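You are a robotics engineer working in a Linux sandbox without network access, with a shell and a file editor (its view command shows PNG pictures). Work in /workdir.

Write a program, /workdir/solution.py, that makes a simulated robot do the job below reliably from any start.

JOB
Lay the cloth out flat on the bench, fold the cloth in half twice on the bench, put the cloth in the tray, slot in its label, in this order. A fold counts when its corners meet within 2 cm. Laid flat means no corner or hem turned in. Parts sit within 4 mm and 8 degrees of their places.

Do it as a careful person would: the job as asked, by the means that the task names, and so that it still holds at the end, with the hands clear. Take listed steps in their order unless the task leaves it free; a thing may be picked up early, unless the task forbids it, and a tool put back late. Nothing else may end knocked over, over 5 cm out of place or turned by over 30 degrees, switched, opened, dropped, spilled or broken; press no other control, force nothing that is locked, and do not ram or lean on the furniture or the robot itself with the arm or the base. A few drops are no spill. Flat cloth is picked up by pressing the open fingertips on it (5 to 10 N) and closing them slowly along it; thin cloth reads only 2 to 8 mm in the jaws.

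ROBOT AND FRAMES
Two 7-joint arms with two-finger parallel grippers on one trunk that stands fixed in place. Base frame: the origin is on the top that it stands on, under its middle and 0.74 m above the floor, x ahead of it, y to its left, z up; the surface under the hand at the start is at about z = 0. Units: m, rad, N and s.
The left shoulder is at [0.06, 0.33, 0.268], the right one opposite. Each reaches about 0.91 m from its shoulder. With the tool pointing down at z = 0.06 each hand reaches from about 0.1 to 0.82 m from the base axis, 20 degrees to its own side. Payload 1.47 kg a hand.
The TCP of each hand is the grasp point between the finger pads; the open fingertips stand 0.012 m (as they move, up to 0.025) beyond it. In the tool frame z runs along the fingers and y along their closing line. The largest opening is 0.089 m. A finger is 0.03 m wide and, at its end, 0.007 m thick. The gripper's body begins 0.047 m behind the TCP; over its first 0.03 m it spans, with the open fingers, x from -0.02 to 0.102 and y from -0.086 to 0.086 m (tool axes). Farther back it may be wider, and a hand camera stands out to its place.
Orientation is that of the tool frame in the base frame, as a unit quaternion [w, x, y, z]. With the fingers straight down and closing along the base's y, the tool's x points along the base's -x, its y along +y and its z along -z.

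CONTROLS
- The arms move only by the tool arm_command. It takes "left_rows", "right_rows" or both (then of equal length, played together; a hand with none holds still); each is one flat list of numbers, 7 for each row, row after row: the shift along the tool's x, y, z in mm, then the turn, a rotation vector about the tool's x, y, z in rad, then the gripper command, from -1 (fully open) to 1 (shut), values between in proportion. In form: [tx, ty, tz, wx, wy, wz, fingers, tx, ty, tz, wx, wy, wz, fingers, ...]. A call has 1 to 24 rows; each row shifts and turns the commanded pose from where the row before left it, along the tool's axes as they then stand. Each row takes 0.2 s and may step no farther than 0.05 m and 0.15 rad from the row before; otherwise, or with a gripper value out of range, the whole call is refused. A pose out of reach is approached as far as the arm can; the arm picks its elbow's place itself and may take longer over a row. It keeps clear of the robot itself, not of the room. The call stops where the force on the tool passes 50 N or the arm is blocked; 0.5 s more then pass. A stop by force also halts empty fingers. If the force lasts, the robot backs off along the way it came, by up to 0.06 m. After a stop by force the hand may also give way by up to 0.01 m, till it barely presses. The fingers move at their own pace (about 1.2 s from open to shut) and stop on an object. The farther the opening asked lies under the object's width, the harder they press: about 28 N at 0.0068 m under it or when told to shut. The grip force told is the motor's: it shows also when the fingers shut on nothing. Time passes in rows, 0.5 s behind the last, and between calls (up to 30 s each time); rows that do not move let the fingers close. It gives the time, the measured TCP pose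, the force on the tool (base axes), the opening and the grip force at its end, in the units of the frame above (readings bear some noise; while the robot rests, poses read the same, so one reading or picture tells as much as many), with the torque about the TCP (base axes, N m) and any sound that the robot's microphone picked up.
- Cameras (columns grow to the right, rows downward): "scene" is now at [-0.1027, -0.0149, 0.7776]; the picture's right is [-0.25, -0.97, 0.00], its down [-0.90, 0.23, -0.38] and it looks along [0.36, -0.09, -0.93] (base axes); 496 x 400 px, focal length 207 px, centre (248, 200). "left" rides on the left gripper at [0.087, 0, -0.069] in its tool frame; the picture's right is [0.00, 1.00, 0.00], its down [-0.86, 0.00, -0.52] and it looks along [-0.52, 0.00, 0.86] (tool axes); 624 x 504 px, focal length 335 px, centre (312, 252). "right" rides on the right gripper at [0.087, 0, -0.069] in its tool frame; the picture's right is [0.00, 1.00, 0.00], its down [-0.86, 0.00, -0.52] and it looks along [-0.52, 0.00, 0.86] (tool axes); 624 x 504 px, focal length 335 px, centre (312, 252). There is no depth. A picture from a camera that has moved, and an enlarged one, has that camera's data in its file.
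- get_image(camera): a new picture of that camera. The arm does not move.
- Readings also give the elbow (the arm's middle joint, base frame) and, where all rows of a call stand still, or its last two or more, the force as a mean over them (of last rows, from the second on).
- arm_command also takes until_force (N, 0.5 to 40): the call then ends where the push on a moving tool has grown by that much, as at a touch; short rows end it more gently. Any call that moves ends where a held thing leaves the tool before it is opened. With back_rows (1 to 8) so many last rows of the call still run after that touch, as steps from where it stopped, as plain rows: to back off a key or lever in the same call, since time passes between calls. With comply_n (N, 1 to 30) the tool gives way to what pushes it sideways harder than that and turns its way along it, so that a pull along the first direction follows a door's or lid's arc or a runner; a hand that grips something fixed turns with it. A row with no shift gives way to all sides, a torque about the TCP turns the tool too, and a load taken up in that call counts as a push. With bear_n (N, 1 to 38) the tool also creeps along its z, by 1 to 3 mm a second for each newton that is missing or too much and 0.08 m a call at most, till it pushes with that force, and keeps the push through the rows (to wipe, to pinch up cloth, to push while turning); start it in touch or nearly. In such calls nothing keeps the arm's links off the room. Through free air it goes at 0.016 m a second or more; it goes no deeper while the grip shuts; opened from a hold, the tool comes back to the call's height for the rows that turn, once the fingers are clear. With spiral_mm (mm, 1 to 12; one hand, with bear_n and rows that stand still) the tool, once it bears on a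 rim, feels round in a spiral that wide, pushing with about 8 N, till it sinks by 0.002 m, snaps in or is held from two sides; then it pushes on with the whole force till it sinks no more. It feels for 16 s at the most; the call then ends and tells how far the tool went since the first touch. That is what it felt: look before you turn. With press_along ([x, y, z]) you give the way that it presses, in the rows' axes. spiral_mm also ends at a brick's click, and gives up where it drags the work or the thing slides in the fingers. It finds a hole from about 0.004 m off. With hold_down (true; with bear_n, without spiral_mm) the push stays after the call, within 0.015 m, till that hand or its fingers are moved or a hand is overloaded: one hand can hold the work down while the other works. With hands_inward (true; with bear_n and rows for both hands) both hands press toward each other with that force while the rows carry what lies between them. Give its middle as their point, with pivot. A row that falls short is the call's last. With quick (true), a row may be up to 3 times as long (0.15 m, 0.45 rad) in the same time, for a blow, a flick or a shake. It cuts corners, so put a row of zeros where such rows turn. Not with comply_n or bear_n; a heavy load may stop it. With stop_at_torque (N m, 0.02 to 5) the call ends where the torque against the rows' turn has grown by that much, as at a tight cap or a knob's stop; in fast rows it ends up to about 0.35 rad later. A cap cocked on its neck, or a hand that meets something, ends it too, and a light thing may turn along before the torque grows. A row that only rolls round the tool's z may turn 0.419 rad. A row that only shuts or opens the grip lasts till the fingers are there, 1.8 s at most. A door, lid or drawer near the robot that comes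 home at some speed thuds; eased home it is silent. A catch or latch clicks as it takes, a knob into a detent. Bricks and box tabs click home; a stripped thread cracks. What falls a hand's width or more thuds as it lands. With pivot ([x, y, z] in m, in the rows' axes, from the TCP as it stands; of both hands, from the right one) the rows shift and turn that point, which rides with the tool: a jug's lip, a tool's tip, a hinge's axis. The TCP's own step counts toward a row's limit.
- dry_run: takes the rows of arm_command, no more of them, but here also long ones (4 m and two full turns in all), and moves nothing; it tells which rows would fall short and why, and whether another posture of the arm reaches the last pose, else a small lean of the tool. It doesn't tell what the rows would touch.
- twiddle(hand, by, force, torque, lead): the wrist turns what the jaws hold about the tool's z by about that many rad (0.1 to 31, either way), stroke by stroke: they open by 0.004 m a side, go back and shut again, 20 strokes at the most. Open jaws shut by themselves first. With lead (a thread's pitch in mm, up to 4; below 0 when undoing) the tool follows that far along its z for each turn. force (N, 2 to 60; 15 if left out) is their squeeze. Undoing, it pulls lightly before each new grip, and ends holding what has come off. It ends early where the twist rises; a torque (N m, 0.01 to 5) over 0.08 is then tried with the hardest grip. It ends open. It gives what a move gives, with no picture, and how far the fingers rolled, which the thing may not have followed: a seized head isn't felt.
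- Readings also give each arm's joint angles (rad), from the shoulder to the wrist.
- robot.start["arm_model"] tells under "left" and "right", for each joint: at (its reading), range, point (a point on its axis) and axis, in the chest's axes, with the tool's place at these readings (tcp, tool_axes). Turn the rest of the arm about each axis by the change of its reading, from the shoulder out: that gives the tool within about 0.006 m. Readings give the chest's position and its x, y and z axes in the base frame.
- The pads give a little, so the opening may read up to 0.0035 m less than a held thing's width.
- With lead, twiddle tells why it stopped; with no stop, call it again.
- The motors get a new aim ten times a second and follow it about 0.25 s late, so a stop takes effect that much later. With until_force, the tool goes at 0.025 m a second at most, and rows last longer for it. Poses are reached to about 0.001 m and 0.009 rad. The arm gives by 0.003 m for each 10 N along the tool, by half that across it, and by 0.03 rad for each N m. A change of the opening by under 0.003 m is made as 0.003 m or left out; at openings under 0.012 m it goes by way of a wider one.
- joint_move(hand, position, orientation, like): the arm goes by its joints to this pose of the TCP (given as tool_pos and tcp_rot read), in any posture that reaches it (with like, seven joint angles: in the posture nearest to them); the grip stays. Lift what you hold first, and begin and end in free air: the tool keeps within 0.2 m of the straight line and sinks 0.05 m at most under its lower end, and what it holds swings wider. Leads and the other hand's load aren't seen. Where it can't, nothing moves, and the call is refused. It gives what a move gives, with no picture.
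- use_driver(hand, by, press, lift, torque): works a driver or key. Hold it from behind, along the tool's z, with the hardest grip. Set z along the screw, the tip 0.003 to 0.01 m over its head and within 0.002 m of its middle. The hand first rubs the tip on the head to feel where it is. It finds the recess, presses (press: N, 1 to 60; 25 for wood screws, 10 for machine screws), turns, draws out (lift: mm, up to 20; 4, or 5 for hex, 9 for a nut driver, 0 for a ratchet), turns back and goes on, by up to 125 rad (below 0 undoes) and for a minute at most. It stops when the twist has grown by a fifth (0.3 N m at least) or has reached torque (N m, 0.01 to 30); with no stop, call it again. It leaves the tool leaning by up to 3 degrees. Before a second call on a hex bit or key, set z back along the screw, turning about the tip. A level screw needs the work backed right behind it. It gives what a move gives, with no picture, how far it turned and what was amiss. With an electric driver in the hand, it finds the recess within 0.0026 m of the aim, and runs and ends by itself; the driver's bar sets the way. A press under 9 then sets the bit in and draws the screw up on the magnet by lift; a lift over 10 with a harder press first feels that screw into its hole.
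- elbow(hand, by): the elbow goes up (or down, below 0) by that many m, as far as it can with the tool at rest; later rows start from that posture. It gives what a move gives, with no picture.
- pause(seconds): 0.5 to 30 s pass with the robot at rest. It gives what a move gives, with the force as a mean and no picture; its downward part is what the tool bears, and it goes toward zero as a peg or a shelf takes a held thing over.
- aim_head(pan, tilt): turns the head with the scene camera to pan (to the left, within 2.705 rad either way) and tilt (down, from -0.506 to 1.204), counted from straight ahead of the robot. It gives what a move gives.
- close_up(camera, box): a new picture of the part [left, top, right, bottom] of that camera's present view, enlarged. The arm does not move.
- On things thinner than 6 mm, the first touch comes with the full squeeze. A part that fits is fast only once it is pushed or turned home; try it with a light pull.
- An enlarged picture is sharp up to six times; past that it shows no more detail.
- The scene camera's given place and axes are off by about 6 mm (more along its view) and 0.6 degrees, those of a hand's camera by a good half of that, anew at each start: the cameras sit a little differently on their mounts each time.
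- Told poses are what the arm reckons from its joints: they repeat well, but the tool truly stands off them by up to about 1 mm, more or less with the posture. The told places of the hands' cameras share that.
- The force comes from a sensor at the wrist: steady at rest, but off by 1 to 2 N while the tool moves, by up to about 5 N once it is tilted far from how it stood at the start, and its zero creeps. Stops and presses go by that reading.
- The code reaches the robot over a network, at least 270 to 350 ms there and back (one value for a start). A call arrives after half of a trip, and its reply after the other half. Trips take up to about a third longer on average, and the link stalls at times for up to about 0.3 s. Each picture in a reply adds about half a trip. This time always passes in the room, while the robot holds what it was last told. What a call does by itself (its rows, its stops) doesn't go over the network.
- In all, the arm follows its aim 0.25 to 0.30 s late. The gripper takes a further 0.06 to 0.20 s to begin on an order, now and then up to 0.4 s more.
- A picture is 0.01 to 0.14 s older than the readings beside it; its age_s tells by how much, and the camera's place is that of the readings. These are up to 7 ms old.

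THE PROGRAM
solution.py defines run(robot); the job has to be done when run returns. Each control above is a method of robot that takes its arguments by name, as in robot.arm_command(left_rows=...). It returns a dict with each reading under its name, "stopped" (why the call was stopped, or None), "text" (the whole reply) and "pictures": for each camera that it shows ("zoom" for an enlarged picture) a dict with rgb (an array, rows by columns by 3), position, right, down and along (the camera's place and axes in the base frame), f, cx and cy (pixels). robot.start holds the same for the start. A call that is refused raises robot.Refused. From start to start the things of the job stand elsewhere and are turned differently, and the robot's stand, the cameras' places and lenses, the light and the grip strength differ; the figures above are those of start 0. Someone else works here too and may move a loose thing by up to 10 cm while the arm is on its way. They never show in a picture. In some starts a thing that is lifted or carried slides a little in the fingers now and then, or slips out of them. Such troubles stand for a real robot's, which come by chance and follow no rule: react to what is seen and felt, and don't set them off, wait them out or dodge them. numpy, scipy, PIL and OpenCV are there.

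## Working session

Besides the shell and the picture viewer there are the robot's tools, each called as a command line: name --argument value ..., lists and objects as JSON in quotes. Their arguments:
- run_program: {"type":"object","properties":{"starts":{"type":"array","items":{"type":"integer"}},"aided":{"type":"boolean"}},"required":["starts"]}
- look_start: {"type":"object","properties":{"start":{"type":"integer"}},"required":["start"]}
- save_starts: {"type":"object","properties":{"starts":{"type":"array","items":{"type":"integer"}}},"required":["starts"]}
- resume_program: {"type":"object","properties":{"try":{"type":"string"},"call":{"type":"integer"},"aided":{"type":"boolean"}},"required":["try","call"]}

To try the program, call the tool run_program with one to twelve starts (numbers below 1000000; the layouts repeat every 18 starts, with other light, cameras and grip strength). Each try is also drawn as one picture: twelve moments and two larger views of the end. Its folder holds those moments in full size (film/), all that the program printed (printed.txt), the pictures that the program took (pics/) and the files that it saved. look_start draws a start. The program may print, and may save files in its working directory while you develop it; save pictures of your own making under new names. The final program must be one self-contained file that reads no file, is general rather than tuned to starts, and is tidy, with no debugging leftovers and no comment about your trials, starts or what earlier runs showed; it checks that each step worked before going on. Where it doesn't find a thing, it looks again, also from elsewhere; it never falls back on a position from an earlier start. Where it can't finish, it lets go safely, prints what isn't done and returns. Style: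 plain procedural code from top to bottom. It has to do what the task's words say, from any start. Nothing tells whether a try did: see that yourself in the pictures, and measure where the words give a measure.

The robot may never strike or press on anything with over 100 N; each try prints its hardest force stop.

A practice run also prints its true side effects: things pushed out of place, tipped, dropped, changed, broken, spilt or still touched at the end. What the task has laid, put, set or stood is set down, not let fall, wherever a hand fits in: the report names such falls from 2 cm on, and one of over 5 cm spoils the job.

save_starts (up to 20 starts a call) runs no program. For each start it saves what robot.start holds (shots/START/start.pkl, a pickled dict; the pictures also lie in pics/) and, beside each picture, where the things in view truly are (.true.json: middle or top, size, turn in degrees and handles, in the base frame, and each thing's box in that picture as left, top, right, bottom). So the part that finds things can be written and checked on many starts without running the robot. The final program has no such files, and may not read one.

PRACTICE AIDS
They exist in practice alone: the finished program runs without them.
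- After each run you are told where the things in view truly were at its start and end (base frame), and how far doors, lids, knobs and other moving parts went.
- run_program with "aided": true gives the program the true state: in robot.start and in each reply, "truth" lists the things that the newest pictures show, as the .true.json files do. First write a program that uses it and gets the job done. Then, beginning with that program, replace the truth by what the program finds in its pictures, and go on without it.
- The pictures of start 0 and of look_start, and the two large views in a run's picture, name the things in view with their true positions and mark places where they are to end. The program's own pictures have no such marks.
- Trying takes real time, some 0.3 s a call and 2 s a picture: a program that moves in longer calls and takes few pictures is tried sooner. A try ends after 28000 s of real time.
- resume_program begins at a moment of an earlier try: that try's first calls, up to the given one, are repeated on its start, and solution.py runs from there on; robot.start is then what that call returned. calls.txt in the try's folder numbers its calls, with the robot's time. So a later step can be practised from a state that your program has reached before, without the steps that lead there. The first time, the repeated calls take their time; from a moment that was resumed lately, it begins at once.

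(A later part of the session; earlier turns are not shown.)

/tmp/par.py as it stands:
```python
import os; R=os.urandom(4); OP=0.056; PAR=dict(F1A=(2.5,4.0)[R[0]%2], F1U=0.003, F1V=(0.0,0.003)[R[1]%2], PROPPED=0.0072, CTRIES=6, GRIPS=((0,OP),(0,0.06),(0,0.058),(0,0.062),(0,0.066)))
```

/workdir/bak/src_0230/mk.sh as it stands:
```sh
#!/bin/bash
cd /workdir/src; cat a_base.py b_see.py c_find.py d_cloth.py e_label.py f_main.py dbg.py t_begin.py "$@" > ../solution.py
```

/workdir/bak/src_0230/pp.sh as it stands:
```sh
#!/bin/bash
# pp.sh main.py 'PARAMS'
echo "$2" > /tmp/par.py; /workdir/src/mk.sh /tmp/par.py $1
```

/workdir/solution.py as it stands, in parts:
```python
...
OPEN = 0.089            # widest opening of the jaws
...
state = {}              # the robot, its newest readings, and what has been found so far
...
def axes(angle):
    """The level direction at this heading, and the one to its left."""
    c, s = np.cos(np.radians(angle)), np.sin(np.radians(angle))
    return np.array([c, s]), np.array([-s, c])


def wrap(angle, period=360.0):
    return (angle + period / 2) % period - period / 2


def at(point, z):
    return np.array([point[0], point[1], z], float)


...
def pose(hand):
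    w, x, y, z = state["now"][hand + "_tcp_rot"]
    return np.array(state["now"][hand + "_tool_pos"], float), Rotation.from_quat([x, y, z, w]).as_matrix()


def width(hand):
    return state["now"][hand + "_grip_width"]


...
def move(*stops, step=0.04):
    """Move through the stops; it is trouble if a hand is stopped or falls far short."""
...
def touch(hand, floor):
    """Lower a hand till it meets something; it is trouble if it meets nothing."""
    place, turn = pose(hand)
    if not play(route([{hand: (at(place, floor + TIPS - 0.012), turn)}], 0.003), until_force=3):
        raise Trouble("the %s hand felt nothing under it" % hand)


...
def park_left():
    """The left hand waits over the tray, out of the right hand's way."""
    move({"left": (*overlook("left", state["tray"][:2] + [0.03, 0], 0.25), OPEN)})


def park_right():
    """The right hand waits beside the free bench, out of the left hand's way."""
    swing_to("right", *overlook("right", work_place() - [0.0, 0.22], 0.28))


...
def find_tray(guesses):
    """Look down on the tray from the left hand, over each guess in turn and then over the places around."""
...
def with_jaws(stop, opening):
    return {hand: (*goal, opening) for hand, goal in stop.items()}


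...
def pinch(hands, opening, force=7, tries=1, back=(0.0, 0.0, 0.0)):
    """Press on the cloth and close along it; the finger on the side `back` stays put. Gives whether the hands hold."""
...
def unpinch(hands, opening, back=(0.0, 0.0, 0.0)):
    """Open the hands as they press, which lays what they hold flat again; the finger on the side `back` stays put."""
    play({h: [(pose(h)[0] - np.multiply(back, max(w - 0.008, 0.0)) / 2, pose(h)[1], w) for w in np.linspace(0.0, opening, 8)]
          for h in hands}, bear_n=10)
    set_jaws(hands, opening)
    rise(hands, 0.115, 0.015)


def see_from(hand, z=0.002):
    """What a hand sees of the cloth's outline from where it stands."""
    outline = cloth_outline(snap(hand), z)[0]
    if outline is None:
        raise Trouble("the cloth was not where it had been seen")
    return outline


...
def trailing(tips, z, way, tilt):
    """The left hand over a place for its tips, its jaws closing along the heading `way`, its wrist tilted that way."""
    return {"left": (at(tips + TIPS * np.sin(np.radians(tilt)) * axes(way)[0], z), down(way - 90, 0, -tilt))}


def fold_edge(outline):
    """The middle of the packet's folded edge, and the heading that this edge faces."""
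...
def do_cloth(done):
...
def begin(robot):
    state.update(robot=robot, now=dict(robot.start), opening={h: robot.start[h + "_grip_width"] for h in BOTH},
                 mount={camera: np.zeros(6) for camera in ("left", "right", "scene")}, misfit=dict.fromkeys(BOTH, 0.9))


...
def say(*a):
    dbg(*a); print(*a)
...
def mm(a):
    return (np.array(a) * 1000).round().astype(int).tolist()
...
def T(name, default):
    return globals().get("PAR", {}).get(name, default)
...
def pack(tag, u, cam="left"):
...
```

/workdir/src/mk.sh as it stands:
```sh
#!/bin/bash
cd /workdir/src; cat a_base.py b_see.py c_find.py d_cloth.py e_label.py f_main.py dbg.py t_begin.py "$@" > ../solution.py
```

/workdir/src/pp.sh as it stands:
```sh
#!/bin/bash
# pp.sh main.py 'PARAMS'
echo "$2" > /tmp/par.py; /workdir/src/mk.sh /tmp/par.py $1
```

View /tmp/m.png

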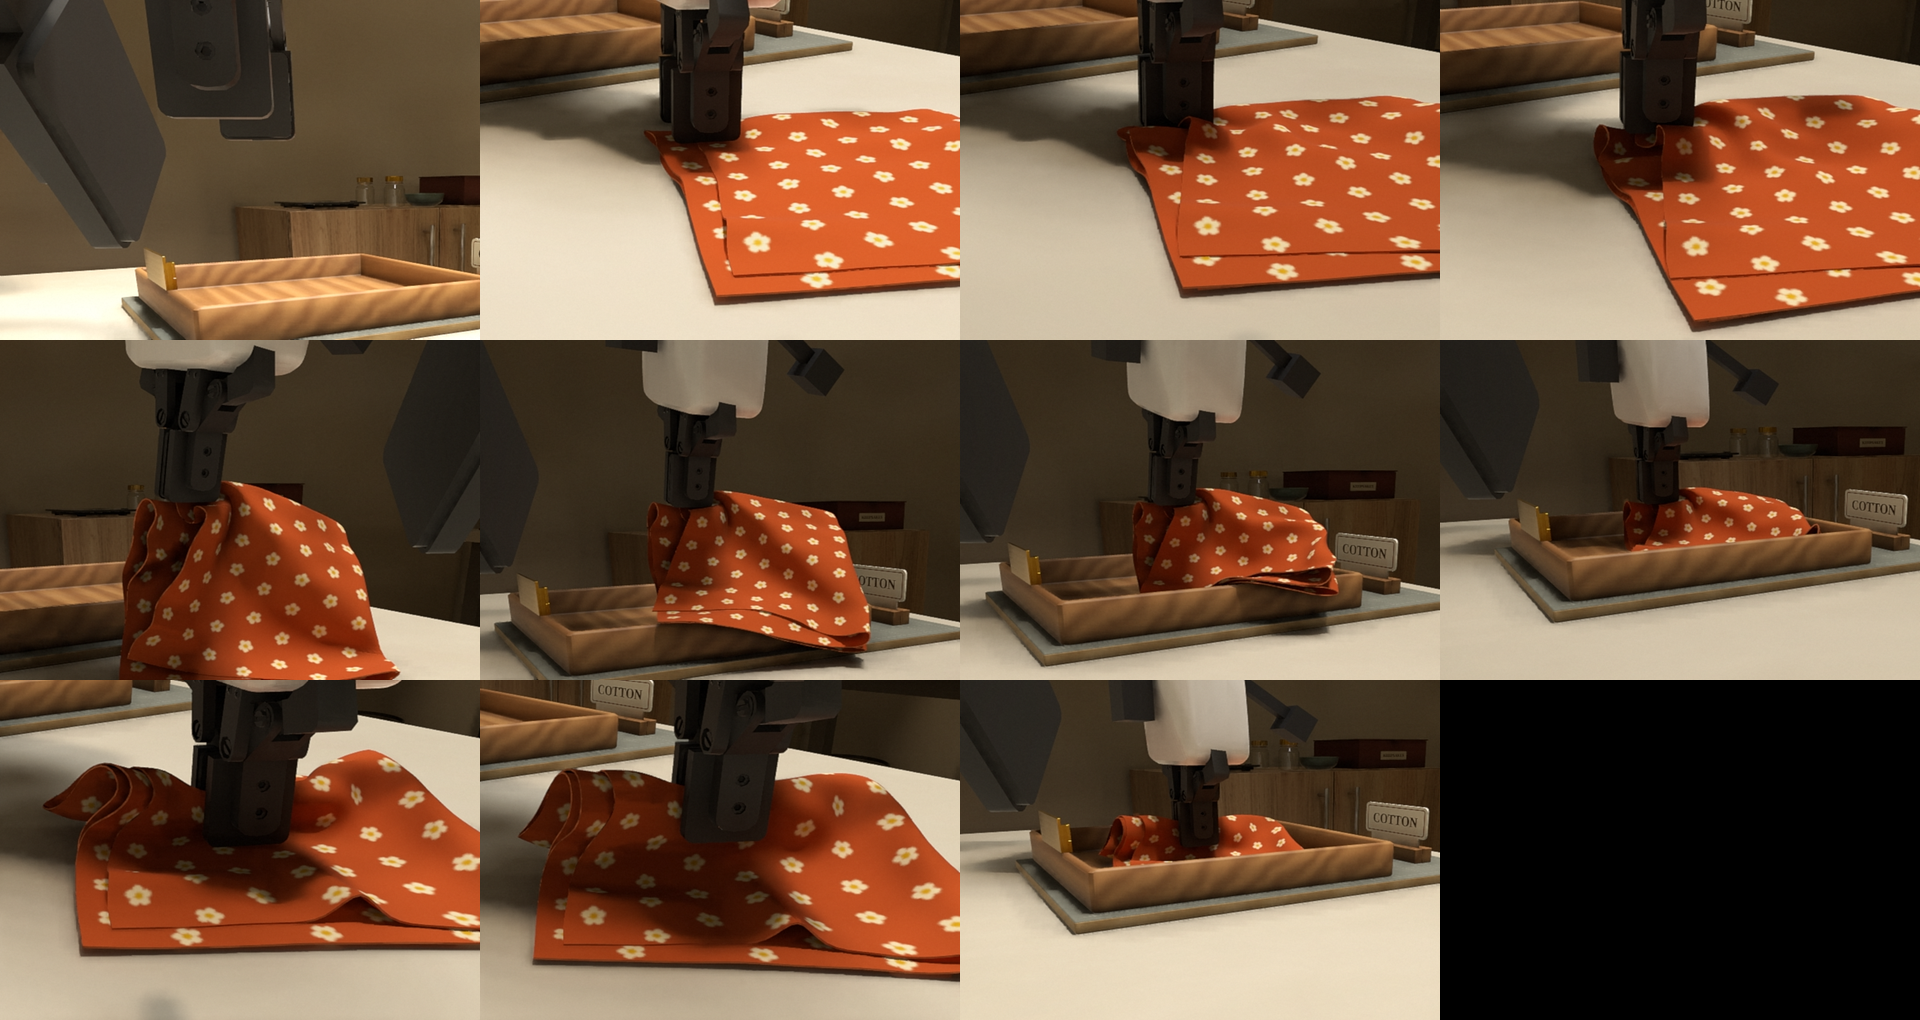

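```bash
cd /workdir/src; cat > t_ridge.py <<'E'


def put_in_tray(outline):
    park_right()
    park_left()
    find_tray([state["tray"][:2]])
    seen, ahead = fold_edge(outline)
    D, F = T("D", 0.012), T("F", 12)
    for W in T("W", 0.064) + np.array([0, 0.005, -0.004, 0.009]):
        move(with_jaws(trailing(seen - 0.045 * axes(ahead)[0], 0.15, ahead, 0), OPEN))
        seen, ahead = fold_edge(see_from("left", 0.006)); u, v = axes(ahead)
        tips = seen - (W / 2 + D) * u
        move(*[with_jaws(trailing(tips, z, ahead, 0), W) for z in (0.07, 0.05)], step=0.02)
        gripped = pinch(["left"], W, F, 3, at(-u, 0))
        say("scoop %.1f" % (1000 * width("left")), mm(W))
        if gripped and width("left") < T("JAM", 0.0085):
            break
        unpinch(["left"], W - 0.002, at(-u, 0))
    pack("closed", u)
    facing = 90 + wrap(state["tray"][2], 90)
    move(trailing(pose("left")[0][:2], 0.06, ahead, 0), step=0.012); u, v = axes(facing)
    end = 0.077 - D - W
    move(*[trailing(state["tray"][:2] + forth * u, z, facing, 0) for forth, z in ((-0.2, 0.125), (end - 0.05, 0.125), (end - 0.04, 0.09), (end, 0.055))], step=0.012)
    pack("down", u)
    touch("left", 0.014)
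    unpinch(["left"], W - 0.004, at(-u, 0))
    park_left()
    pack("in tray", u)


def run(robot):
    begin(robot)
    print({k: v for k, v in PAR.items() if k != "GRIPS"})
    do_cloth([])
E
./pp.sh t_ridge.py 'import os; R=os.urandom(4); PAR=dict(W=(0.054,0.064)[R[0]%2], F=(12,18)[R[1]%2], F1A=2.5, F1U=0.003, F1V=-0.001, PROPPED=0.0072, CTRIES=6, GRIPS=((0,0.06),(0,0.066),(0,0.056),(0,0.062),(0,0.058)))'; python3 -c "import ast;ast.parse(open('/workdir/solution.py').read())"
```

```text
(no output)
```

run_program --starts '[137,138,139,140,141,142,143,144,145,146,148,149]' --aided true

```text
start 137: the program ran to its end; ended at 198 s after 90 calls; force stops 0; side effects: none; picture: runs/208_start137/film.png
truly, at the start (base frame, m): cloth middle [0.179, -0.651, 0.006], its own corners [[0.299, -0.772, 0.003], [0.332, -0.567, 0.005], [0.042, -0.549, 0.001], [0.033, -0.686, 0.001]], 60% lying open; bench top [0.225, -0.22, 0.0], turned 90.0 degrees; tray top [0.38, 0.01, 0.014], turned 90.0 degrees; label card middle [0.55, -0.03, 0.035], turned 90.0 degrees; tray middle [0.38, 0.01, 0.037], turned 90.0 degrees; fabric project board middle [0.42, 0.01, 0.012], turned 90.0 degrees
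truly, at the end (base frame, m): cloth middle [0.373, -0.057, 0.026], its own corners [[0.304, -0.125, 0.017], [0.321, -0.06, 0.024], [0.301, -0.126, 0.018], [0.305, -0.129, 0.012]], 26% lying open; bench top [0.225, -0.22, 0.0], turned 90.0 degrees; tray top [0.38, 0.01, 0.014], turned 90.0 degrees; label card middle [0.55, -0.03, 0.035], turned 90.0 degrees; tray middle [0.38, 0.01, 0.037], turned 90.0 degrees; fabric project board middle [0.42, 0.01, 0.012], turned 90.0 degrees
{'W': 0.054, 'F': 12, 'F1A': 2.5, 'F1U': 0.003, 'F1V': -0.001, 'PROPPED': 0.0072, 'CTRIES': 6}
strip      top-bottom (ahead, left): right [0, 1] left [-9, -5] len [286, 292] top 14
ridge [3, 7] 0 60
packet   al [5, 3, -7, -1] lat [-2, -6, 8, 0] | outer -3 inner -6 gap 8 rot -2 m 11 MAX 17 top 24
scoop 8.3 54
closed   al [3, 5, -5, -3] lat [-4, -4, 8, -1] | outer 2 inner -2 gap 9 rot -4 m 9 MAX 16 top 31
down     al [-15, 51, -17, -20] lat [4, -13, 7, 3] | outer 66 inner 3 gap 36 rot 6 m 20 MAX 76 top 57
in tray  al [-15, 50, -16, -19] lat [4, -13, 7, 3] | outer 65 inner 3 gap 35 rot 7 m 21 MAX 72 top 52
in tray? [[65, -141], [76, -12], [-50, 32], [-104, -129]] [129, 134, 170, 170] 0.0206

start 138: the program ran to its end; ended at 209 s after 90 calls; force stops 0; side effects: none; picture: runs/208_start138/film.png
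truly, at the start (base frame, m): cloth middle [0.183, -0.711, 0.006], its own corners [[0.309, -0.827, 0.003], [0.331, -0.62, 0.005], [0.041, -0.617, 0.001], [0.04, -0.755, 0.001]], 60% lying open; bench top [0.225, -0.22, 0.0], turned 90.0 degrees; tray top [0.38, 0.01, 0.014], turned 90.0 degrees; label card middle [0.55, -0.03, 0.035], turned 90.0 degrees; tray middle [0.38, 0.01, 0.037], turned 90.0 degrees; fabric project board middle [0.42, 0.01, 0.012], turned 90.0 degrees
truly, at the end (base frame, m): cloth middle [0.382, -0.007, 0.019], its own corners [[0.306, -0.077, 0.015], [0.312, -0.058, 0.018], [0.299, -0.073, 0.018], [0.311, -0.075, 0.016]], 26% lying open; bench top [0.225, -0.22, 0.0], turned 90.0 degrees; tray top [0.38, 0.01, 0.014], turned 90.0 degrees; label card middle [0.55, -0.03, 0.035], turned 90.0 degrees; tray middle [0.38, 0.01, 0.037], turned 90.0 degrees; fabric project board middle [0.42, 0.01, 0.012], turned 90.0 degrees
{'W': 0.064, 'F': 18, 'F1A': 2.5, 'F1U': 0.003, 'F1V': -0.001, 'PROPPED': 0.0072, 'CTRIES': 6}
strip      top-bottom (ahead, left): right [3, 1] left [-11, -6] len [290, 297] top 14
ridge [4, 4] 0 60
packet   al [3, 0, -5, 1] lat [-2, -5, 8, -1] | outer -3 inner -6 gap 4 rot -3 m 13 MAX 14 top 22
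scoop 7.7 64
closed   al [3, 4, -6, 0] lat [-1, -8, 9, -1] | outer 1 inner -5 gap 6 rot -1 m 17 MAX 19 top 34
down     al [-6, 12, -2, -5] lat [1, -5, 7, -4] | outer 18 inner 3 gap 7 rot -2 m 18 MAX 20 top 59
in tray  al [-6, 13, -2, -4] lat [1, -5, 8, -4] | outer 19 inner 2 gap 7 rot -3 m 18 MAX 20 top 37
in tray? [[74, -95], [77, 50], [-69, 54], [-76, -84]] [145, 146, 137, 151] 0.0190

start 139: the program ran to its end; ended at 216 s after 99 calls; force stops 0; side effects: none; picture: runs/208_start139/film.png
truly, at the start (base frame, m): cloth middle [0.228, -0.731, 0.006], its own corners [[0.337, -0.863, 0.003], [0.387, -0.66, 0.005], [0.101, -0.62, 0.001], [0.08, -0.756, 0.001]], 60% lying open; bench top [0.225, -0.22, 0.0], turned 90.0 degrees; tray top [0.38, 0.01, 0.014], turned 90.0 degrees; label card middle [0.55, -0.03, 0.035], turned 90.0 degrees; tray middle [0.38, 0.01, 0.037], turned 90.0 degrees; fabric project board middle [0.42, 0.01, 0.012], turned 90.0 degrees
truly, at the end (base frame, m): cloth middle [0.38, 0.01, 0.023], its own corners [[0.304, -0.038, 0.015], [0.306, -0.041, 0.017], [0.305, -0.055, 0.015], [0.31, -0.049, 0.015]], 22% lying open; bench top [0.225, -0.22, 0.0], turned 90.0 degrees; tray top [0.38, 0.01, 0.014], turned 90.0 degrees; label card middle [0.55, -0.03, 0.035], turned 90.0 degrees; tray middle [0.38, 0.01, 0.037], turned 90.0 degrees; fabric project board middle [0.42, 0.01, 0.012], turned 90.0 degrees
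{'W': 0.054, 'F': 18, 'F1A': 2.5, 'F1U': 0.003, 'F1V': -0.001, 'PROPPED': 0.0072, 'CTRIES': 6}
strip      top-bottom (ahead, left): right [2, -6] left [-8, -5] len [293, 292] top 14
ridge [3, 7] 0 60
packet   al [1, 3, -5, 0] lat [0, -1, 3, -2] | outer 2 inner -6 gap 5 rot -2 m 6 MAX 9 top 23
scoop 9.6 54
scoop 8.4 59
closed   al [-2, 9, -5, -2] lat [1, -2, 3, -2] | outer 10 inner -3 gap 7 rot -1 m 8 MAX 14 top 34
down     al [9, -3, -4, -1] lat [2, 0, 2, -3] | outer -12 inner -3 gap 6 rot -1 m 8 MAX 13 top 61
in tray  al [8, 5, -9, -3] lat [2, 0, 1, -4] | outer -3 inner -6 gap 13 rot -2 m 7 MAX 17 top 52
in tray? [[70, -65], [75, 63], [-93, 33], [-71, -64]] [128, 171, 99, 141] 0.0166

start 140: the program ran to its end; ended at 200 s after 93 calls; force stops 0; side effects: none; picture: runs/208_start140/film.png
truly, at the start (base frame, m): cloth middle [0.192, -0.7, 0.006], its own corners [[0.328, -0.806, 0.003], [0.333, -0.597, 0.005], [0.043, -0.617, 0.001], [0.053, -0.755, 0.001]], 59% lying open; bench top [0.225, -0.22, 0.0], turned 90.0 degrees; tray top [0.38, 0.01, 0.014], turned 90.0 degrees; label card middle [0.55, -0.03, 0.035], turned 90.0 degrees; tray middle [0.38, 0.01, 0.037], turned 90.0 degrees; fabric project board middle [0.42, 0.01, 0.012], turned 90.0 degrees
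truly, at the end (base frame, m): cloth middle [0.382, -0.014, 0.02], its own corners [[0.309, -0.09, 0.015], [0.313, -0.064, 0.018], [0.308, -0.081, 0.019], [0.311, -0.078, 0.017]], 26% lying open; bench top [0.225, -0.22, 0.0], turned 90.0 degrees; tray top [0.38, 0.01, 0.014], turned 90.0 degrees; label card middle [0.55, -0.03, 0.035], turned 90.0 degrees; tray middle [0.38, 0.01, 0.037], turned 90.0 degrees; fabric project board middle [0.42, 0.01, 0.012], turned 90.0 degrees
{'W': 0.064, 'F': 12, 'F1A': 2.5, 'F1U': 0.003, 'F1V': -0.001, 'PROPPED': 0.0072, 'CTRIES': 6}
strip      top-bottom (ahead, left): right [2, -6] left [-10, -4] len [294, 292] top 14
ridge [4, 5] 0 60
packet   al [2, 3, -5, 0] lat [-4, -1, 6, -1] | outer 0 inner -6 gap 5 rot -5 m 5 MAX 13 top 23
scoop 4.3 64
closed   al [0, 11, -7, -3] lat [-3, -1, 5, -1] | outer 11 inner -4 gap 11 rot -5 m 4 MAX 19 top 37
down     al [-11, 13, -2, 1] lat [1, -3, 3, -1] | outer 24 inner -3 gap 1 rot 0 m 8 MAX 25 top 55
in tray  al [-12, 14, -3, 0] lat [1, -3, 2, -1] | outer 26 inner -3 gap 2 rot 1 m 7 MAX 26 top 44
in tray? [[76, -97], [73, 40], [-75, 47], [-69, -97]] [137, 148, 144, 145] 0.0195

start 141: the program ran to its end; ended at 256 s after 115 calls; force stops 0; side effects: none; picture: runs/208_start141/film.png
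truly, at the start (base frame, m): cloth middle [0.222, -0.624, 0.006], its own corners [[0.36, -0.726, 0.003], [0.36, -0.518, 0.005], [0.071, -0.545, 0.001], [0.084, -0.682, 0.001]], 60% lying open; bench top [0.225, -0.22, 0.0], turned 90.0 degrees; tray top [0.38, 0.01, 0.014], turned 90.0 degrees; label card middle [0.55, -0.03, 0.035], turned 90.0 degrees; tray middle [0.38, 0.01, 0.037], turned 90.0 degrees; fabric project board middle [0.42, 0.01, 0.012], turned 90.0 degrees
truly, at the end (base frame, m): cloth middle [0.383, -0.003, 0.022], its own corners [[0.309, -0.021, 0.015], [0.312, -0.061, 0.016], [0.298, -0.059, 0.015], [0.307, -0.036, 0.015]], 23% lying open; bench top [0.225, -0.22, 0.0], turned 90.0 degrees; tray top [0.38, 0.01, 0.014], turned 90.0 degrees; label card middle [0.55, -0.03, 0.035], turned 90.0 degrees; tray middle [0.38, 0.01, 0.037], turned 90.0 degrees; fabric project board middle [0.42, 0.01, 0.012], turned 90.0 degrees
{'W': 0.064, 'F': 18, 'F1A': 2.5, 'F1U': 0.003, 'F1V': -0.001, 'PROPPED': 0.0072, 'CTRIES': 6}
strip      top-bottom (ahead, left): right [6, -6] left [-6, -3] len [294, 291] top 13
ridge [5, 3] 0 60
packet   al [3, 1, -6, 2] lat [-3, 0, 7, -4] | outer -3 inner -7 gap 4 rot -7 m 8 MAX 14 top 22
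scoop 7.2 64
closed   al [2, 2, -3, -1] lat [-3, -2, 8, -3] | outer 0 inner -1 gap 4 rot -6 m 10 MAX 12 top 34
down     al [19, -13, -11, 6] lat [-4, -4, 10, -2] | outer -32 inner -17 gap 5 rot -5 m 12 MAX 33 top 60
in tray  al [23, -17, -15, 8] lat [-3, -5, 9, -1] | outer -40 inner -23 gap 6 rot -3 m 12 MAX 40 top 53
in tray? [[64, -102], [78, 48], [-64, 43], [-75, -68]] [150, 142, 112, 144] 0.0177

start 142: the program crashed; ended at 157 s after 70 calls; force stops 0; side effects: none; picture: runs/208_start142/film.png
truly, at the start (base frame, m): cloth middle [0.205, -0.676, 0.006], its own corners [[0.342, -0.778, 0.003], [0.343, -0.57, 0.005], [0.054, -0.597, 0.001], [0.067, -0.734, 0.001]], 59% lying open; bench top [0.225, -0.22, 0.0], turned 90.0 degrees; tray top [0.38, 0.01, 0.014], turned 90.0 degrees; label card middle [0.55, -0.03, 0.035], turned 90.0 degrees; tray middle [0.38, 0.01, 0.037], turned 90.0 degrees; fabric project board middle [0.42, 0.01, 0.012], turned 90.0 degrees
truly, at the end (base frame, m): cloth middle [0.422, -0.29, 0.015], its own corners [[0.387, -0.308, 0.001], [0.386, -0.314, 0.004], [0.371, -0.314, 0.001], [0.386, -0.315, 0.001]], 18% lying open; bench top [0.225, -0.22, 0.0], turned 90.0 degrees; tray top [0.38, 0.01, 0.014], turned 90.0 degrees; label card middle [0.55, -0.03, 0.035], turned 90.0 degrees; tray middle [0.38, 0.01, 0.037], turned 90.0 degrees; fabric project board middle [0.42, 0.01, 0.012], turned 90.0 degrees
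{'W': 0.054, 'F': 12, 'F1A': 2.5, 'F1U': 0.003, 'F1V': -0.001, 'PROPPED': 0.0072, 'CTRIES': 6}
strip      top-bottom (ahead, left): right [1, 1] left [-9, -7] len [288, 296] top 14
ridge [4, 3] 0 60
not flat [75, 203, 73, 182] 0.0160
Traceback (most recent call last):
  File "solution.py", line 1301, in run
    do_cloth([])
    ~~~~~~~~^^^^
  File "solution.py", line 1087, in do_cloth
    outline, lost = look_again(outline) if lost else next_step(outline, done), False
                                                     ~~~~~~~~~^^^^^^^^^^^^^^^
  File "solution.py", line 1072, in next_step
    if T("STRICT", 1) and len(done): raise KeyError("odd shape")  #DBG
                                     ^^^^^^^^^^^^^^^^^^^^^^^^^^^
KeyError: 'odd shape'

start 143: the program ran to its end; ended at 240 s after 102 calls; force stops 0; side effects: none; picture: runs/208_start143/film.png
truly, at the start (base frame, m): cloth middle [0.229, -0.706, 0.006], its own corners [[0.383, -0.78, 0.003], [0.343, -0.575, 0.005], [0.065, -0.658, 0.001], [0.105, -0.789, 0.001]], 59% lying open; bench top [0.225, -0.22, 0.0], turned 90.0 degrees; tray top [0.38, 0.01, 0.014], turned 90.0 degrees; label card middle [0.55, -0.03, 0.035], turned 90.0 degrees; tray middle [0.38, 0.01, 0.037], turned 90.0 degrees; fabric project board middle [0.42, 0.01, 0.012], turned 90.0 degrees
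truly, at the end (base frame, m): cloth middle [0.38, 0.0, 0.022], its own corners [[0.302, -0.051, 0.015], [0.311, -0.059, 0.017], [0.296, -0.06, 0.016], [0.31, -0.06, 0.015]], 23% lying open; bench top [0.225, -0.22, 0.0], turned 90.0 degrees; tray top [0.38, 0.01, 0.014], turned 90.0 degrees; label card middle [0.55, -0.03, 0.035], turned 90.0 degrees; tray middle [0.38, 0.01, 0.037], turned 90.0 degrees; fabric project board middle [0.42, 0.01, 0.012], turned 90.0 degrees
{'W': 0.064, 'F': 12, 'F1A': 2.5, 'F1U': 0.003, 'F1V': -0.001, 'PROPPED': 0.0072, 'CTRIES': 6}
strip      top-bottom (ahead, left): right [5, -4] left [-6, 0] len [294, 290] top 14
ridge [5, 9] 0 60
ridge [4, 3] 0 66
packet   al [1, 2, -2, -1] lat [-1, -2, 8, -5] | outer 2 inner -1 gap 3 rot -6 m 14 MAX 13 top 22
scoop 6.1 64
closed   al [0, 1, -1, 0] lat [2, -11, 10, -1] | outer 1 inner -1 gap 1 rot 1 m 25 MAX 21 top 34
down     al [7, -1, -3, -3] lat [4, -7, 9, -5] | outer -7 inner -1 gap 6 rot -2 m 25 MAX 16 top 59
in tray  al [7, -2, -2, -3] lat [3, -6, 9, -5] | outer -8 inner 0 gap 5 rot -3 m 23 MAX 15 top 48
in tray? [[66, -88], [70, 61], [-80, 47], [-79, -70]] [148, 151, 117, 145] 0.0179

start 144: the program ran to its end; ended at 197 s after 90 calls; force stops 0; side effects: none; picture: runs/208_start144/film.png
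truly, at the start (base frame, m): cloth middle [0.198, -0.669, 0.006], its own corners [[0.308, -0.799, 0.003], [0.356, -0.597, 0.005], [0.068, -0.557, 0.001], [0.05, -0.694, 0.001]], 60% lying open; bench top [0.225, -0.22, 0.0], turned 90.0 degrees; tray top [0.38, 0.01, 0.014], turned 90.0 degrees; label card middle [0.55, -0.03, 0.035], turned 90.0 degrees; tray middle [0.38, 0.01, 0.037], turned 90.0 degrees; fabric project board middle [0.42, 0.01, 0.012], turned 90.0 degrees
truly, at the end (base frame, m): cloth middle [0.379, -0.011, 0.021], its own corners [[0.305, -0.079, 0.015], [0.308, -0.059, 0.018], [0.301, -0.072, 0.018], [0.303, -0.068, 0.016]], 23% lying open; bench top [0.225, -0.22, 0.0], turned 90.0 degrees; tray top [0.38, 0.01, 0.014], turned 90.0 degrees; label card middle [0.55, -0.03, 0.035], turned 90.0 degrees; tray middle [0.38, 0.01, 0.037], turned 90.0 degrees; fabric project board middle [0.42, 0.01, 0.012], turned 90.0 degrees
{'W': 0.064, 'F': 18, 'F1A': 2.5, 'F1U': 0.003, 'F1V': -0.001, 'PROPPED': 0.0072, 'CTRIES': 6}
strip      top-bottom (ahead, left): right [4, -1] left [-6, -5] len [290, 294] top 13
ridge [4, 3] 0 60
packet   al [4, 1, -6, 0] lat [-2, -1, 6, -3] | outer -4 inner -6 gap 5 rot -4 m 8 MAX 13 top 22
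scoop 4.7 64
closed   al [6, 5, -8, -3] lat [0, -2, 5, -3] | outer -0 inner -5 gap 11 rot -4 m 10 MAX 15 top 31
down     al [-10, 9, -1, 2] lat [-1, -5, 4, 1] | outer 19 inner -3 gap -1 rot 1 m 7 MAX 20 top 54
in tray  al [-10, 10, -2, 2] lat [-1, -4, 3, 1] | outer 20 inner -4 gap 1 rot 1 m 5 MAX 20 top 43
in tray? [[70, -93], [69, 44], [-80, 45], [-75, -86]] [136, 149, 131, 145] 0.0174

start 145: the program ran to its end; ended at 205 s after 89 calls; force stops 0; side effects: none; picture: runs/208_start145/film.png
truly, at the start (base frame, m): cloth middle [0.209, -0.663, 0.006], its own corners [[0.367, -0.728, 0.003], [0.317, -0.526, 0.005], [0.043, -0.624, 0.001], [0.091, -0.754, 0.001]], 60% lying open; bench top [0.225, -0.22, 0.0], turned 90.0 degrees; tray top [0.38, 0.01, 0.014], turned 90.0 degrees; label card middle [0.55, -0.03, 0.035], turned 90.0 degrees; tray middle [0.38, 0.01, 0.037], turned 90.0 degrees; fabric project board middle [0.42, 0.01, 0.012], turned 90.0 degrees
truly, at the end (base frame, m): cloth middle [0.386, -0.002, 0.019], its own corners [[0.316, -0.079, 0.015], [0.325, -0.069, 0.019], [0.318, -0.08, 0.016], [0.327, -0.074, 0.016]], 26% lying open; bench top [0.225, -0.22, 0.0], turned 90.0 degrees; tray top [0.38, 0.01, 0.014], turned 90.0 degrees; label card middle [0.55, -0.03, 0.035], turned 90.0 degrees; tray middle [0.38, 0.01, 0.037], turned 90.0 degrees; fabric project board middle [0.42, 0.01, 0.012], turned 90.0 degrees
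{'W': 0.054, 'F': 18, 'F1A': 2.5, 'F1U': 0.003, 'F1V': -0.001, 'PROPPED': 0.0072, 'CTRIES': 6}
strip      top-bottom (ahead, left): right [4, -7] left [-10, -2] len [291, 287] top 14
ridge [5, 7] 0 60
packet   al [2, 1, -4, 1] lat [-2, -1, 7, -4] | outer -1 inner -5 gap 3 rot -6 m 10 MAX 12 top 22
scoop 5.5 54
closed   al [1, 4, -5, 0] lat [-1, -3, 7, -4] | outer 3 inner -5 gap 5 rot -4 m 13 MAX 14 top 37
down     al [-3, 6, -3, 0] lat [5, -3, 4, -6] | outer 10 inner -4 gap 3 rot -1 m 18 MAX 13 top 53
in tray  al [-3, 6, -4, 1] lat [6, -4, 4, -6] | outer 10 inner -6 gap 3 rot 0 m 18 MAX 14 top 33
in tray? [[87, -78], [70, 65], [-81, 46], [-59, -89]] [143, 152, 136, 146] 0.0197

start 146: the program ran to its end; ended at 269 s after 107 calls; force stops 0; side effects: none; picture: runs/208_start146/film.png
truly, at the start (base frame, m): cloth middle [0.197, -0.636, 0.006], its own corners [[0.326, -0.749, 0.003], [0.343, -0.542, 0.005], [0.053, -0.545, 0.001], [0.055, -0.684, 0.001]], 59% lying open; bench top [0.225, -0.22, 0.0], turned 90.0 degrees; tray top [0.38, 0.01, 0.014], turned 90.0 degrees; label card middle [0.55, -0.03, 0.035], turned 90.0 degrees; fabric project board middle [0.42, 0.01, 0.012], turned 90.0 degrees; tray middle [0.38, 0.01, 0.037], turned 90.0 degrees
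truly, at the end (base frame, m): cloth middle [0.38, 0.009, 0.021], its own corners [[0.311, -0.046, 0.015], [0.314, -0.055, 0.017], [0.311, -0.068, 0.015], [0.315, -0.057, 0.015]], 23% lying open; bench top [0.225, -0.22, 0.0], turned 90.0 degrees; tray top [0.38, 0.01, 0.014], turned 90.0 degrees; label card middle [0.55, -0.03, 0.035], turned 90.0 degrees; tray middle [0.38, 0.01, 0.037], turned 90.0 degrees; fabric project board middle [0.42, 0.01, 0.012], turned 90.0 degrees
{'W': 0.054, 'F': 12, 'F1A': 2.5, 'F1U': 0.003, 'F1V': -0.001, 'PROPPED': 0.0072, 'CTRIES': 6}
strip      top-bottom (ahead, left): right [2, -4] left [-8, -9] len [290, 295] top 13
ridge [10, 3] 0 60
ridge [3, 6] 0 66
packet   al [1, 11, -9, -3] lat [-2, 1, 4, -3] | outer 10 inner -6 gap 11 rot -5 m 5 MAX 19 top 21
scoop 5.5 54
closed   al [0, 12, -7, -4] lat [-1, 0, 3, -2] | outer 12 inner -3 gap 11 rot -3 m 3 MAX 19 top 39
down     al [6, 2, -6, -2] lat [2, -1, 1, -3] | outer -5 inner -3 gap 8 rot -0 m 7 MAX 12 top 60
in tray  al [10, 2, -12, 0] lat [2, -1, 2, -2] | outer -9 inner -11 gap 12 rot -0 m 7 MAX 22 top 52
in tray? [[78, -60], [71, 66], [-80, 56], [-64, -76]] [126, 152, 132, 143] 0.0178

start 148: the program ran to its end; ended at 207 s after 94 calls; force stops 0; side effects: none; picture: runs/208_start148/film.png
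truly, at the start (base frame, m): cloth middle [0.213, -0.71, 0.006], its own corners [[0.334, -0.832, 0.003], [0.365, -0.625, 0.005], [0.075, -0.61, 0.001], [0.068, -0.747, 0.001]], 59% lying open; bench top [0.225, -0.22, 0.0], turned 90.0 degrees; tray top [0.38, 0.01, 0.014], turned 90.0 degrees; label card middle [0.55, -0.03, 0.035], turned 90.0 degrees; tray middle [0.38, 0.01, 0.037], turned 90.0 degrees; fabric project board middle [0.42, 0.01, 0.012], turned 90.0 degrees
truly, at the end (base frame, m): cloth middle [0.386, -0.052, 0.027], its own corners [[0.32, -0.123, 0.01], [0.33, -0.072, 0.036], [0.334, -0.13, 0.024], [0.326, -0.127, 0.012]], 27% lying open; bench top [0.225, -0.22, 0.0], turned 90.0 degrees; tray top [0.38, 0.01, 0.014], turned 90.0 degrees; label card middle [0.55, -0.03, 0.035], turned 90.0 degrees; tray middle [0.38, 0.01, 0.037], turned 90.0 degrees; fabric project board middle [0.42, 0.01, 0.012], turned 90.0 degrees
{'W': 0.054, 'F': 12, 'F1A': 2.5, 'F1U': 0.003, 'F1V': -0.001, 'PROPPED': 0.0072, 'CTRIES': 6}
strip      top-bottom (ahead, left): right [2, -6] left [-6, -5] len [292, 291] top 14
ridge [4, 3] 0 60
packet   al [4, 1, -5, 0] lat [1, -2, 4, -3] | outer -3 inner -5 gap 5 rot -1 m 10 MAX 9 top 23
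scoop 7.9 54
closed   al [3, 3, -5, -1] lat [0, -2, 4, -3] | outer 0 inner -5 gap 6 rot -2 m 9 MAX 10 top 35
down     al [-11, 43, -17, -14] lat [7, -2, -7, 1] | outer 54 inner -3 gap 31 rot 8 m 1 MAX 61 top 56
in tray  al [-10, 41, -17, -14] lat [7, -2, -7, 1] | outer 51 inner -3 gap 31 rot 9 m 2 MAX 60 top 56
in tray? [[83, -136], [75, 7], [-59, 21], [-79, -132]] [143, 135, 154, 162] 0.0211

start 149: the program ran to its end; ended at 211 s after 92 calls; force stops 0; side effects: none; picture: runs/208_start149/film.png
truly, at the start (base frame, m): cloth middle [0.219, -0.745, 0.006], its own corners [[0.356, -0.848, 0.003], [0.357, -0.639, 0.005], [0.068, -0.665, 0.001], [0.081, -0.803, 0.001]], 60% lying open; bench top [0.225, -0.22, 0.0], turned 90.0 degrees; tray top [0.38, 0.01, 0.014], turned 90.0 degrees; label card middle [0.55, -0.03, 0.035], turned 90.0 degrees; tray middle [0.38, 0.01, 0.037], turned 90.0 degrees; fabric project board middle [0.42, 0.01, 0.012], turned 90.0 degrees
truly, at the end (base frame, m): cloth middle [0.381, 0.002, 0.024], its own corners [[0.31, -0.017, 0.015], [0.319, -0.067, 0.015], [0.304, -0.045, 0.016], [0.313, -0.036, 0.015]], 19% lying open; bench top [0.225, -0.22, 0.0], turned 90.0 degrees; tray top [0.38, 0.01, 0.014], turned 90.0 degrees; label card middle [0.55, -0.03, 0.035], turned 90.0 degrees; tray middle [0.38, 0.01, 0.037], turned 90.0 degrees; fabric project board middle [0.42, 0.01, 0.012], turned 90.0 degrees
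{'W': 0.064, 'F': 18, 'F1A': 2.5, 'F1U': 0.003, 'F1V': -0.001, 'PROPPED': 0.0072, 'CTRIES': 6}
strip      top-bottom (ahead, left): right [3, -5] left [-7, -3] len [292, 290] top 14
ridge [4, 4] 0 60
packet   al [4, 1, -5, 0] lat [-2, 0, 7, -4] | outer -3 inner -5 gap 6 rot -6 m 9 MAX 13 top 22
scoop 5.9 64
closed   al [4, 2, -6, 0] lat [-1, -1, 6, -4] | outer -2 inner -6 gap 6 rot -4 m 10 MAX 12 top 38
down     al [19, -13, -8, 1] lat [1, 2, 2, -5] | outer -32 inner -9 gap 7 rot -3 m 6 MAX 32 top 61
in tray  al [24, -26, -4, 5] lat [1, -7, 8, -2] | outer -50 inner -9 gap -2 rot -0 m 18 MAX 51 top 50
in tray? [[73, -79], [66, 44], [-80, 35], [-58, -75]] [123, 146, 112, 132] 0.0144
```

```bash
cd /workdir/runs; for s in 112 113 114 115 118 119 120 121 122 123; do echo "$s: $(grep -E 'feel' 206_start$s/log.txt | sed -E 's/^\[[0-9]+\] feel (\[[^]]*\]) h ([0-9.]+).*tcp \[ *([0-9.]+) +([-0-9.]+).*/\1 \2 (\3,\4);/' | tr '\n' ' ')"; done; for s in 112 115; do sed -n '/feel/,$p' 206_start$s/log.txt | grep -v feel | cut -c1-150 | head -12; ls 206_start$s/pics | grep png | tail -36 | head -6; done; python3 - <<'E'
from PIL import Image
import glob
W=Image.new('RGB',(4*480,2*390))
for r,s in enumerate((112,115)):
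    fs=sorted(glob.glob(f'/workdir/runs/206_start{s}/pics/*.png'))[-32:-28]
    for i,f in enumerate(fs): W.paste(Image.open(f).convert('RGB').resize((480,390),Image.LANCZOS),(480*i,390*r))
W.save('/tmp/m.png')
E
```

```text
112: [-2, 0] 64.9 (268.7,11.1); [-2, 0] 64.7 (269.1,11.); [0, 0] 38.9 (269.8,10.9); 
113: [-2, 0] 65.1 (268.,10.3); [-2, 0] 64.8 (269.3,10.8); [0, 0] 38.9 (270.5,10.8); 
114: [-2, 0] 65.1 (268.6,9.7); [-2, 0] 65.4 (270.3,9.6); [0, 0] 65.1 (270.3,10.5); [0, 0] 59.6 (272.,10.2); [0, -1] 39.1 (271.9,9.4); 
115: [-2, 0] 65.1 (269.6,10.3); [-2, 0] 64.8 (270.3,11.); [0, 0] 38.9 (271.1,11.3); 
118: [-2, 0] 72.8 (268.6,12.2); [40, -108] 46.3 (310.7,-96.3); [-2, 0] 65.6 (268.7,11.); [-2, 0] 65.2 (269.7,11.5); [0, 0] 39.6 (271.6,11.7); 
119: [-2, 0] 64.8 (268.4,9.3); [-2, 0] 64.6 (270.4,9.3); [0, 0] 38.6 (270.8,9.6); 
120: [-2, 0] 64.6 (266.7,9.3); [-2, 0] 64.6 (268.2,9.8); [0, 0] 64.6 (269.3,9.7); [0, 0] 64.7 (269.2,9.3); [2, 0] 38.8 (270.4,9.6); 
121: [-2, 0] 64.9 (267.,11.5); [-2, 0] 65.3 (268.1,11.1); [0, 0] 65.0 (269.5,11.1); [0, 0] 39.2 (270.6,11.9); 
122: [-2, 0] 64.9 (269.3,9.5); [-2, 0] 65.1 (269.2,9.2); [0, 0] 39.0 (270.5,8.9); 
123: [-2, 0] 69.5 (269.3,9.4); [40, -108] 42.9 (311.,-98.); [-2, 0] 65.4 (269.7,10.5); [-2, 0] 65.3 (270.,10.7); [0, 0] 39.8 (270.3,10.3); 
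[237] calibrate left [ 2.5  2.7 -8.4  6.   2.6 -2.5] 0.56
[237] find left 2 0.58 [  0.3782   0.012  269.9356]
[237] find left 1 0.87 [ 0.5505 -0.0316  0.0787]
[237] card edge 109.8 1.08
[239] calibrate left [ 2.4  2.6 -8.4  5.3  3.  -3.3] 0.54
[239] find left 2 0.59 [  0.3782   0.0112 269.6526]
[239] find left 1 0.88 [  0.5504  -0.0283 179.9518]
[239] card edge 109.8 1.10
[242] calibrate left [ 2.6  2.5 -8.3  4.1  1.8 -2.6] 0.49
[246] calibrate left [ 2.3  2.9 -8.5  7.9  4.2 -3.3] 0.61
[250] calibrate left [ 2.3  2.2 -8.3  0.9  3.9 -2.6] 0.56
[254] calibrate left [ 1.7  3.  -8.5  8.4  9.  -3.3] 0.60
109_left.png
111_left.png
131_left.png
133_left.png
135_left.png
136_zoom.png
[232] calibrate left [ 0.3  2.9  1.8 12.   1.9 -4.5] 0.69
[232] find left 2 0.59 [ 0.3791  0.0086 90.0107]
[232] find left 1 0.87 [ 0.5511 -0.0316 -0.1411]
[232] card edge 109.8 1.06
[234] calibrate left [ 0.6  2.3  2.   6.5 -0.5 -4.4] 0.78
[234] find left 2 0.61 [  0.3796   0.0108 359.9919]
[234] find left 1 0.87 [ 0.5514 -0.0316  0.0313]
[234] card edge 109.8 1.12
[236] calibrate left [ 0.2  2.8  1.8 11.4  2.6 -4.6] 0.65
[240] calibrate left [ 0.1  3.5  1.6 18.6  3.4 -4.6] 0.78
[244] calibrate left [ 0.1  1.7  2.1  0.1  3.2 -4.3] 0.84
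[247] calibrate left [-0.3  2.4  2.   7.1  6.7 -4.5] 0.89
109_left.png
111_left.png
131_left.png
133_left.png
135_left.png
136_zoom.png
```

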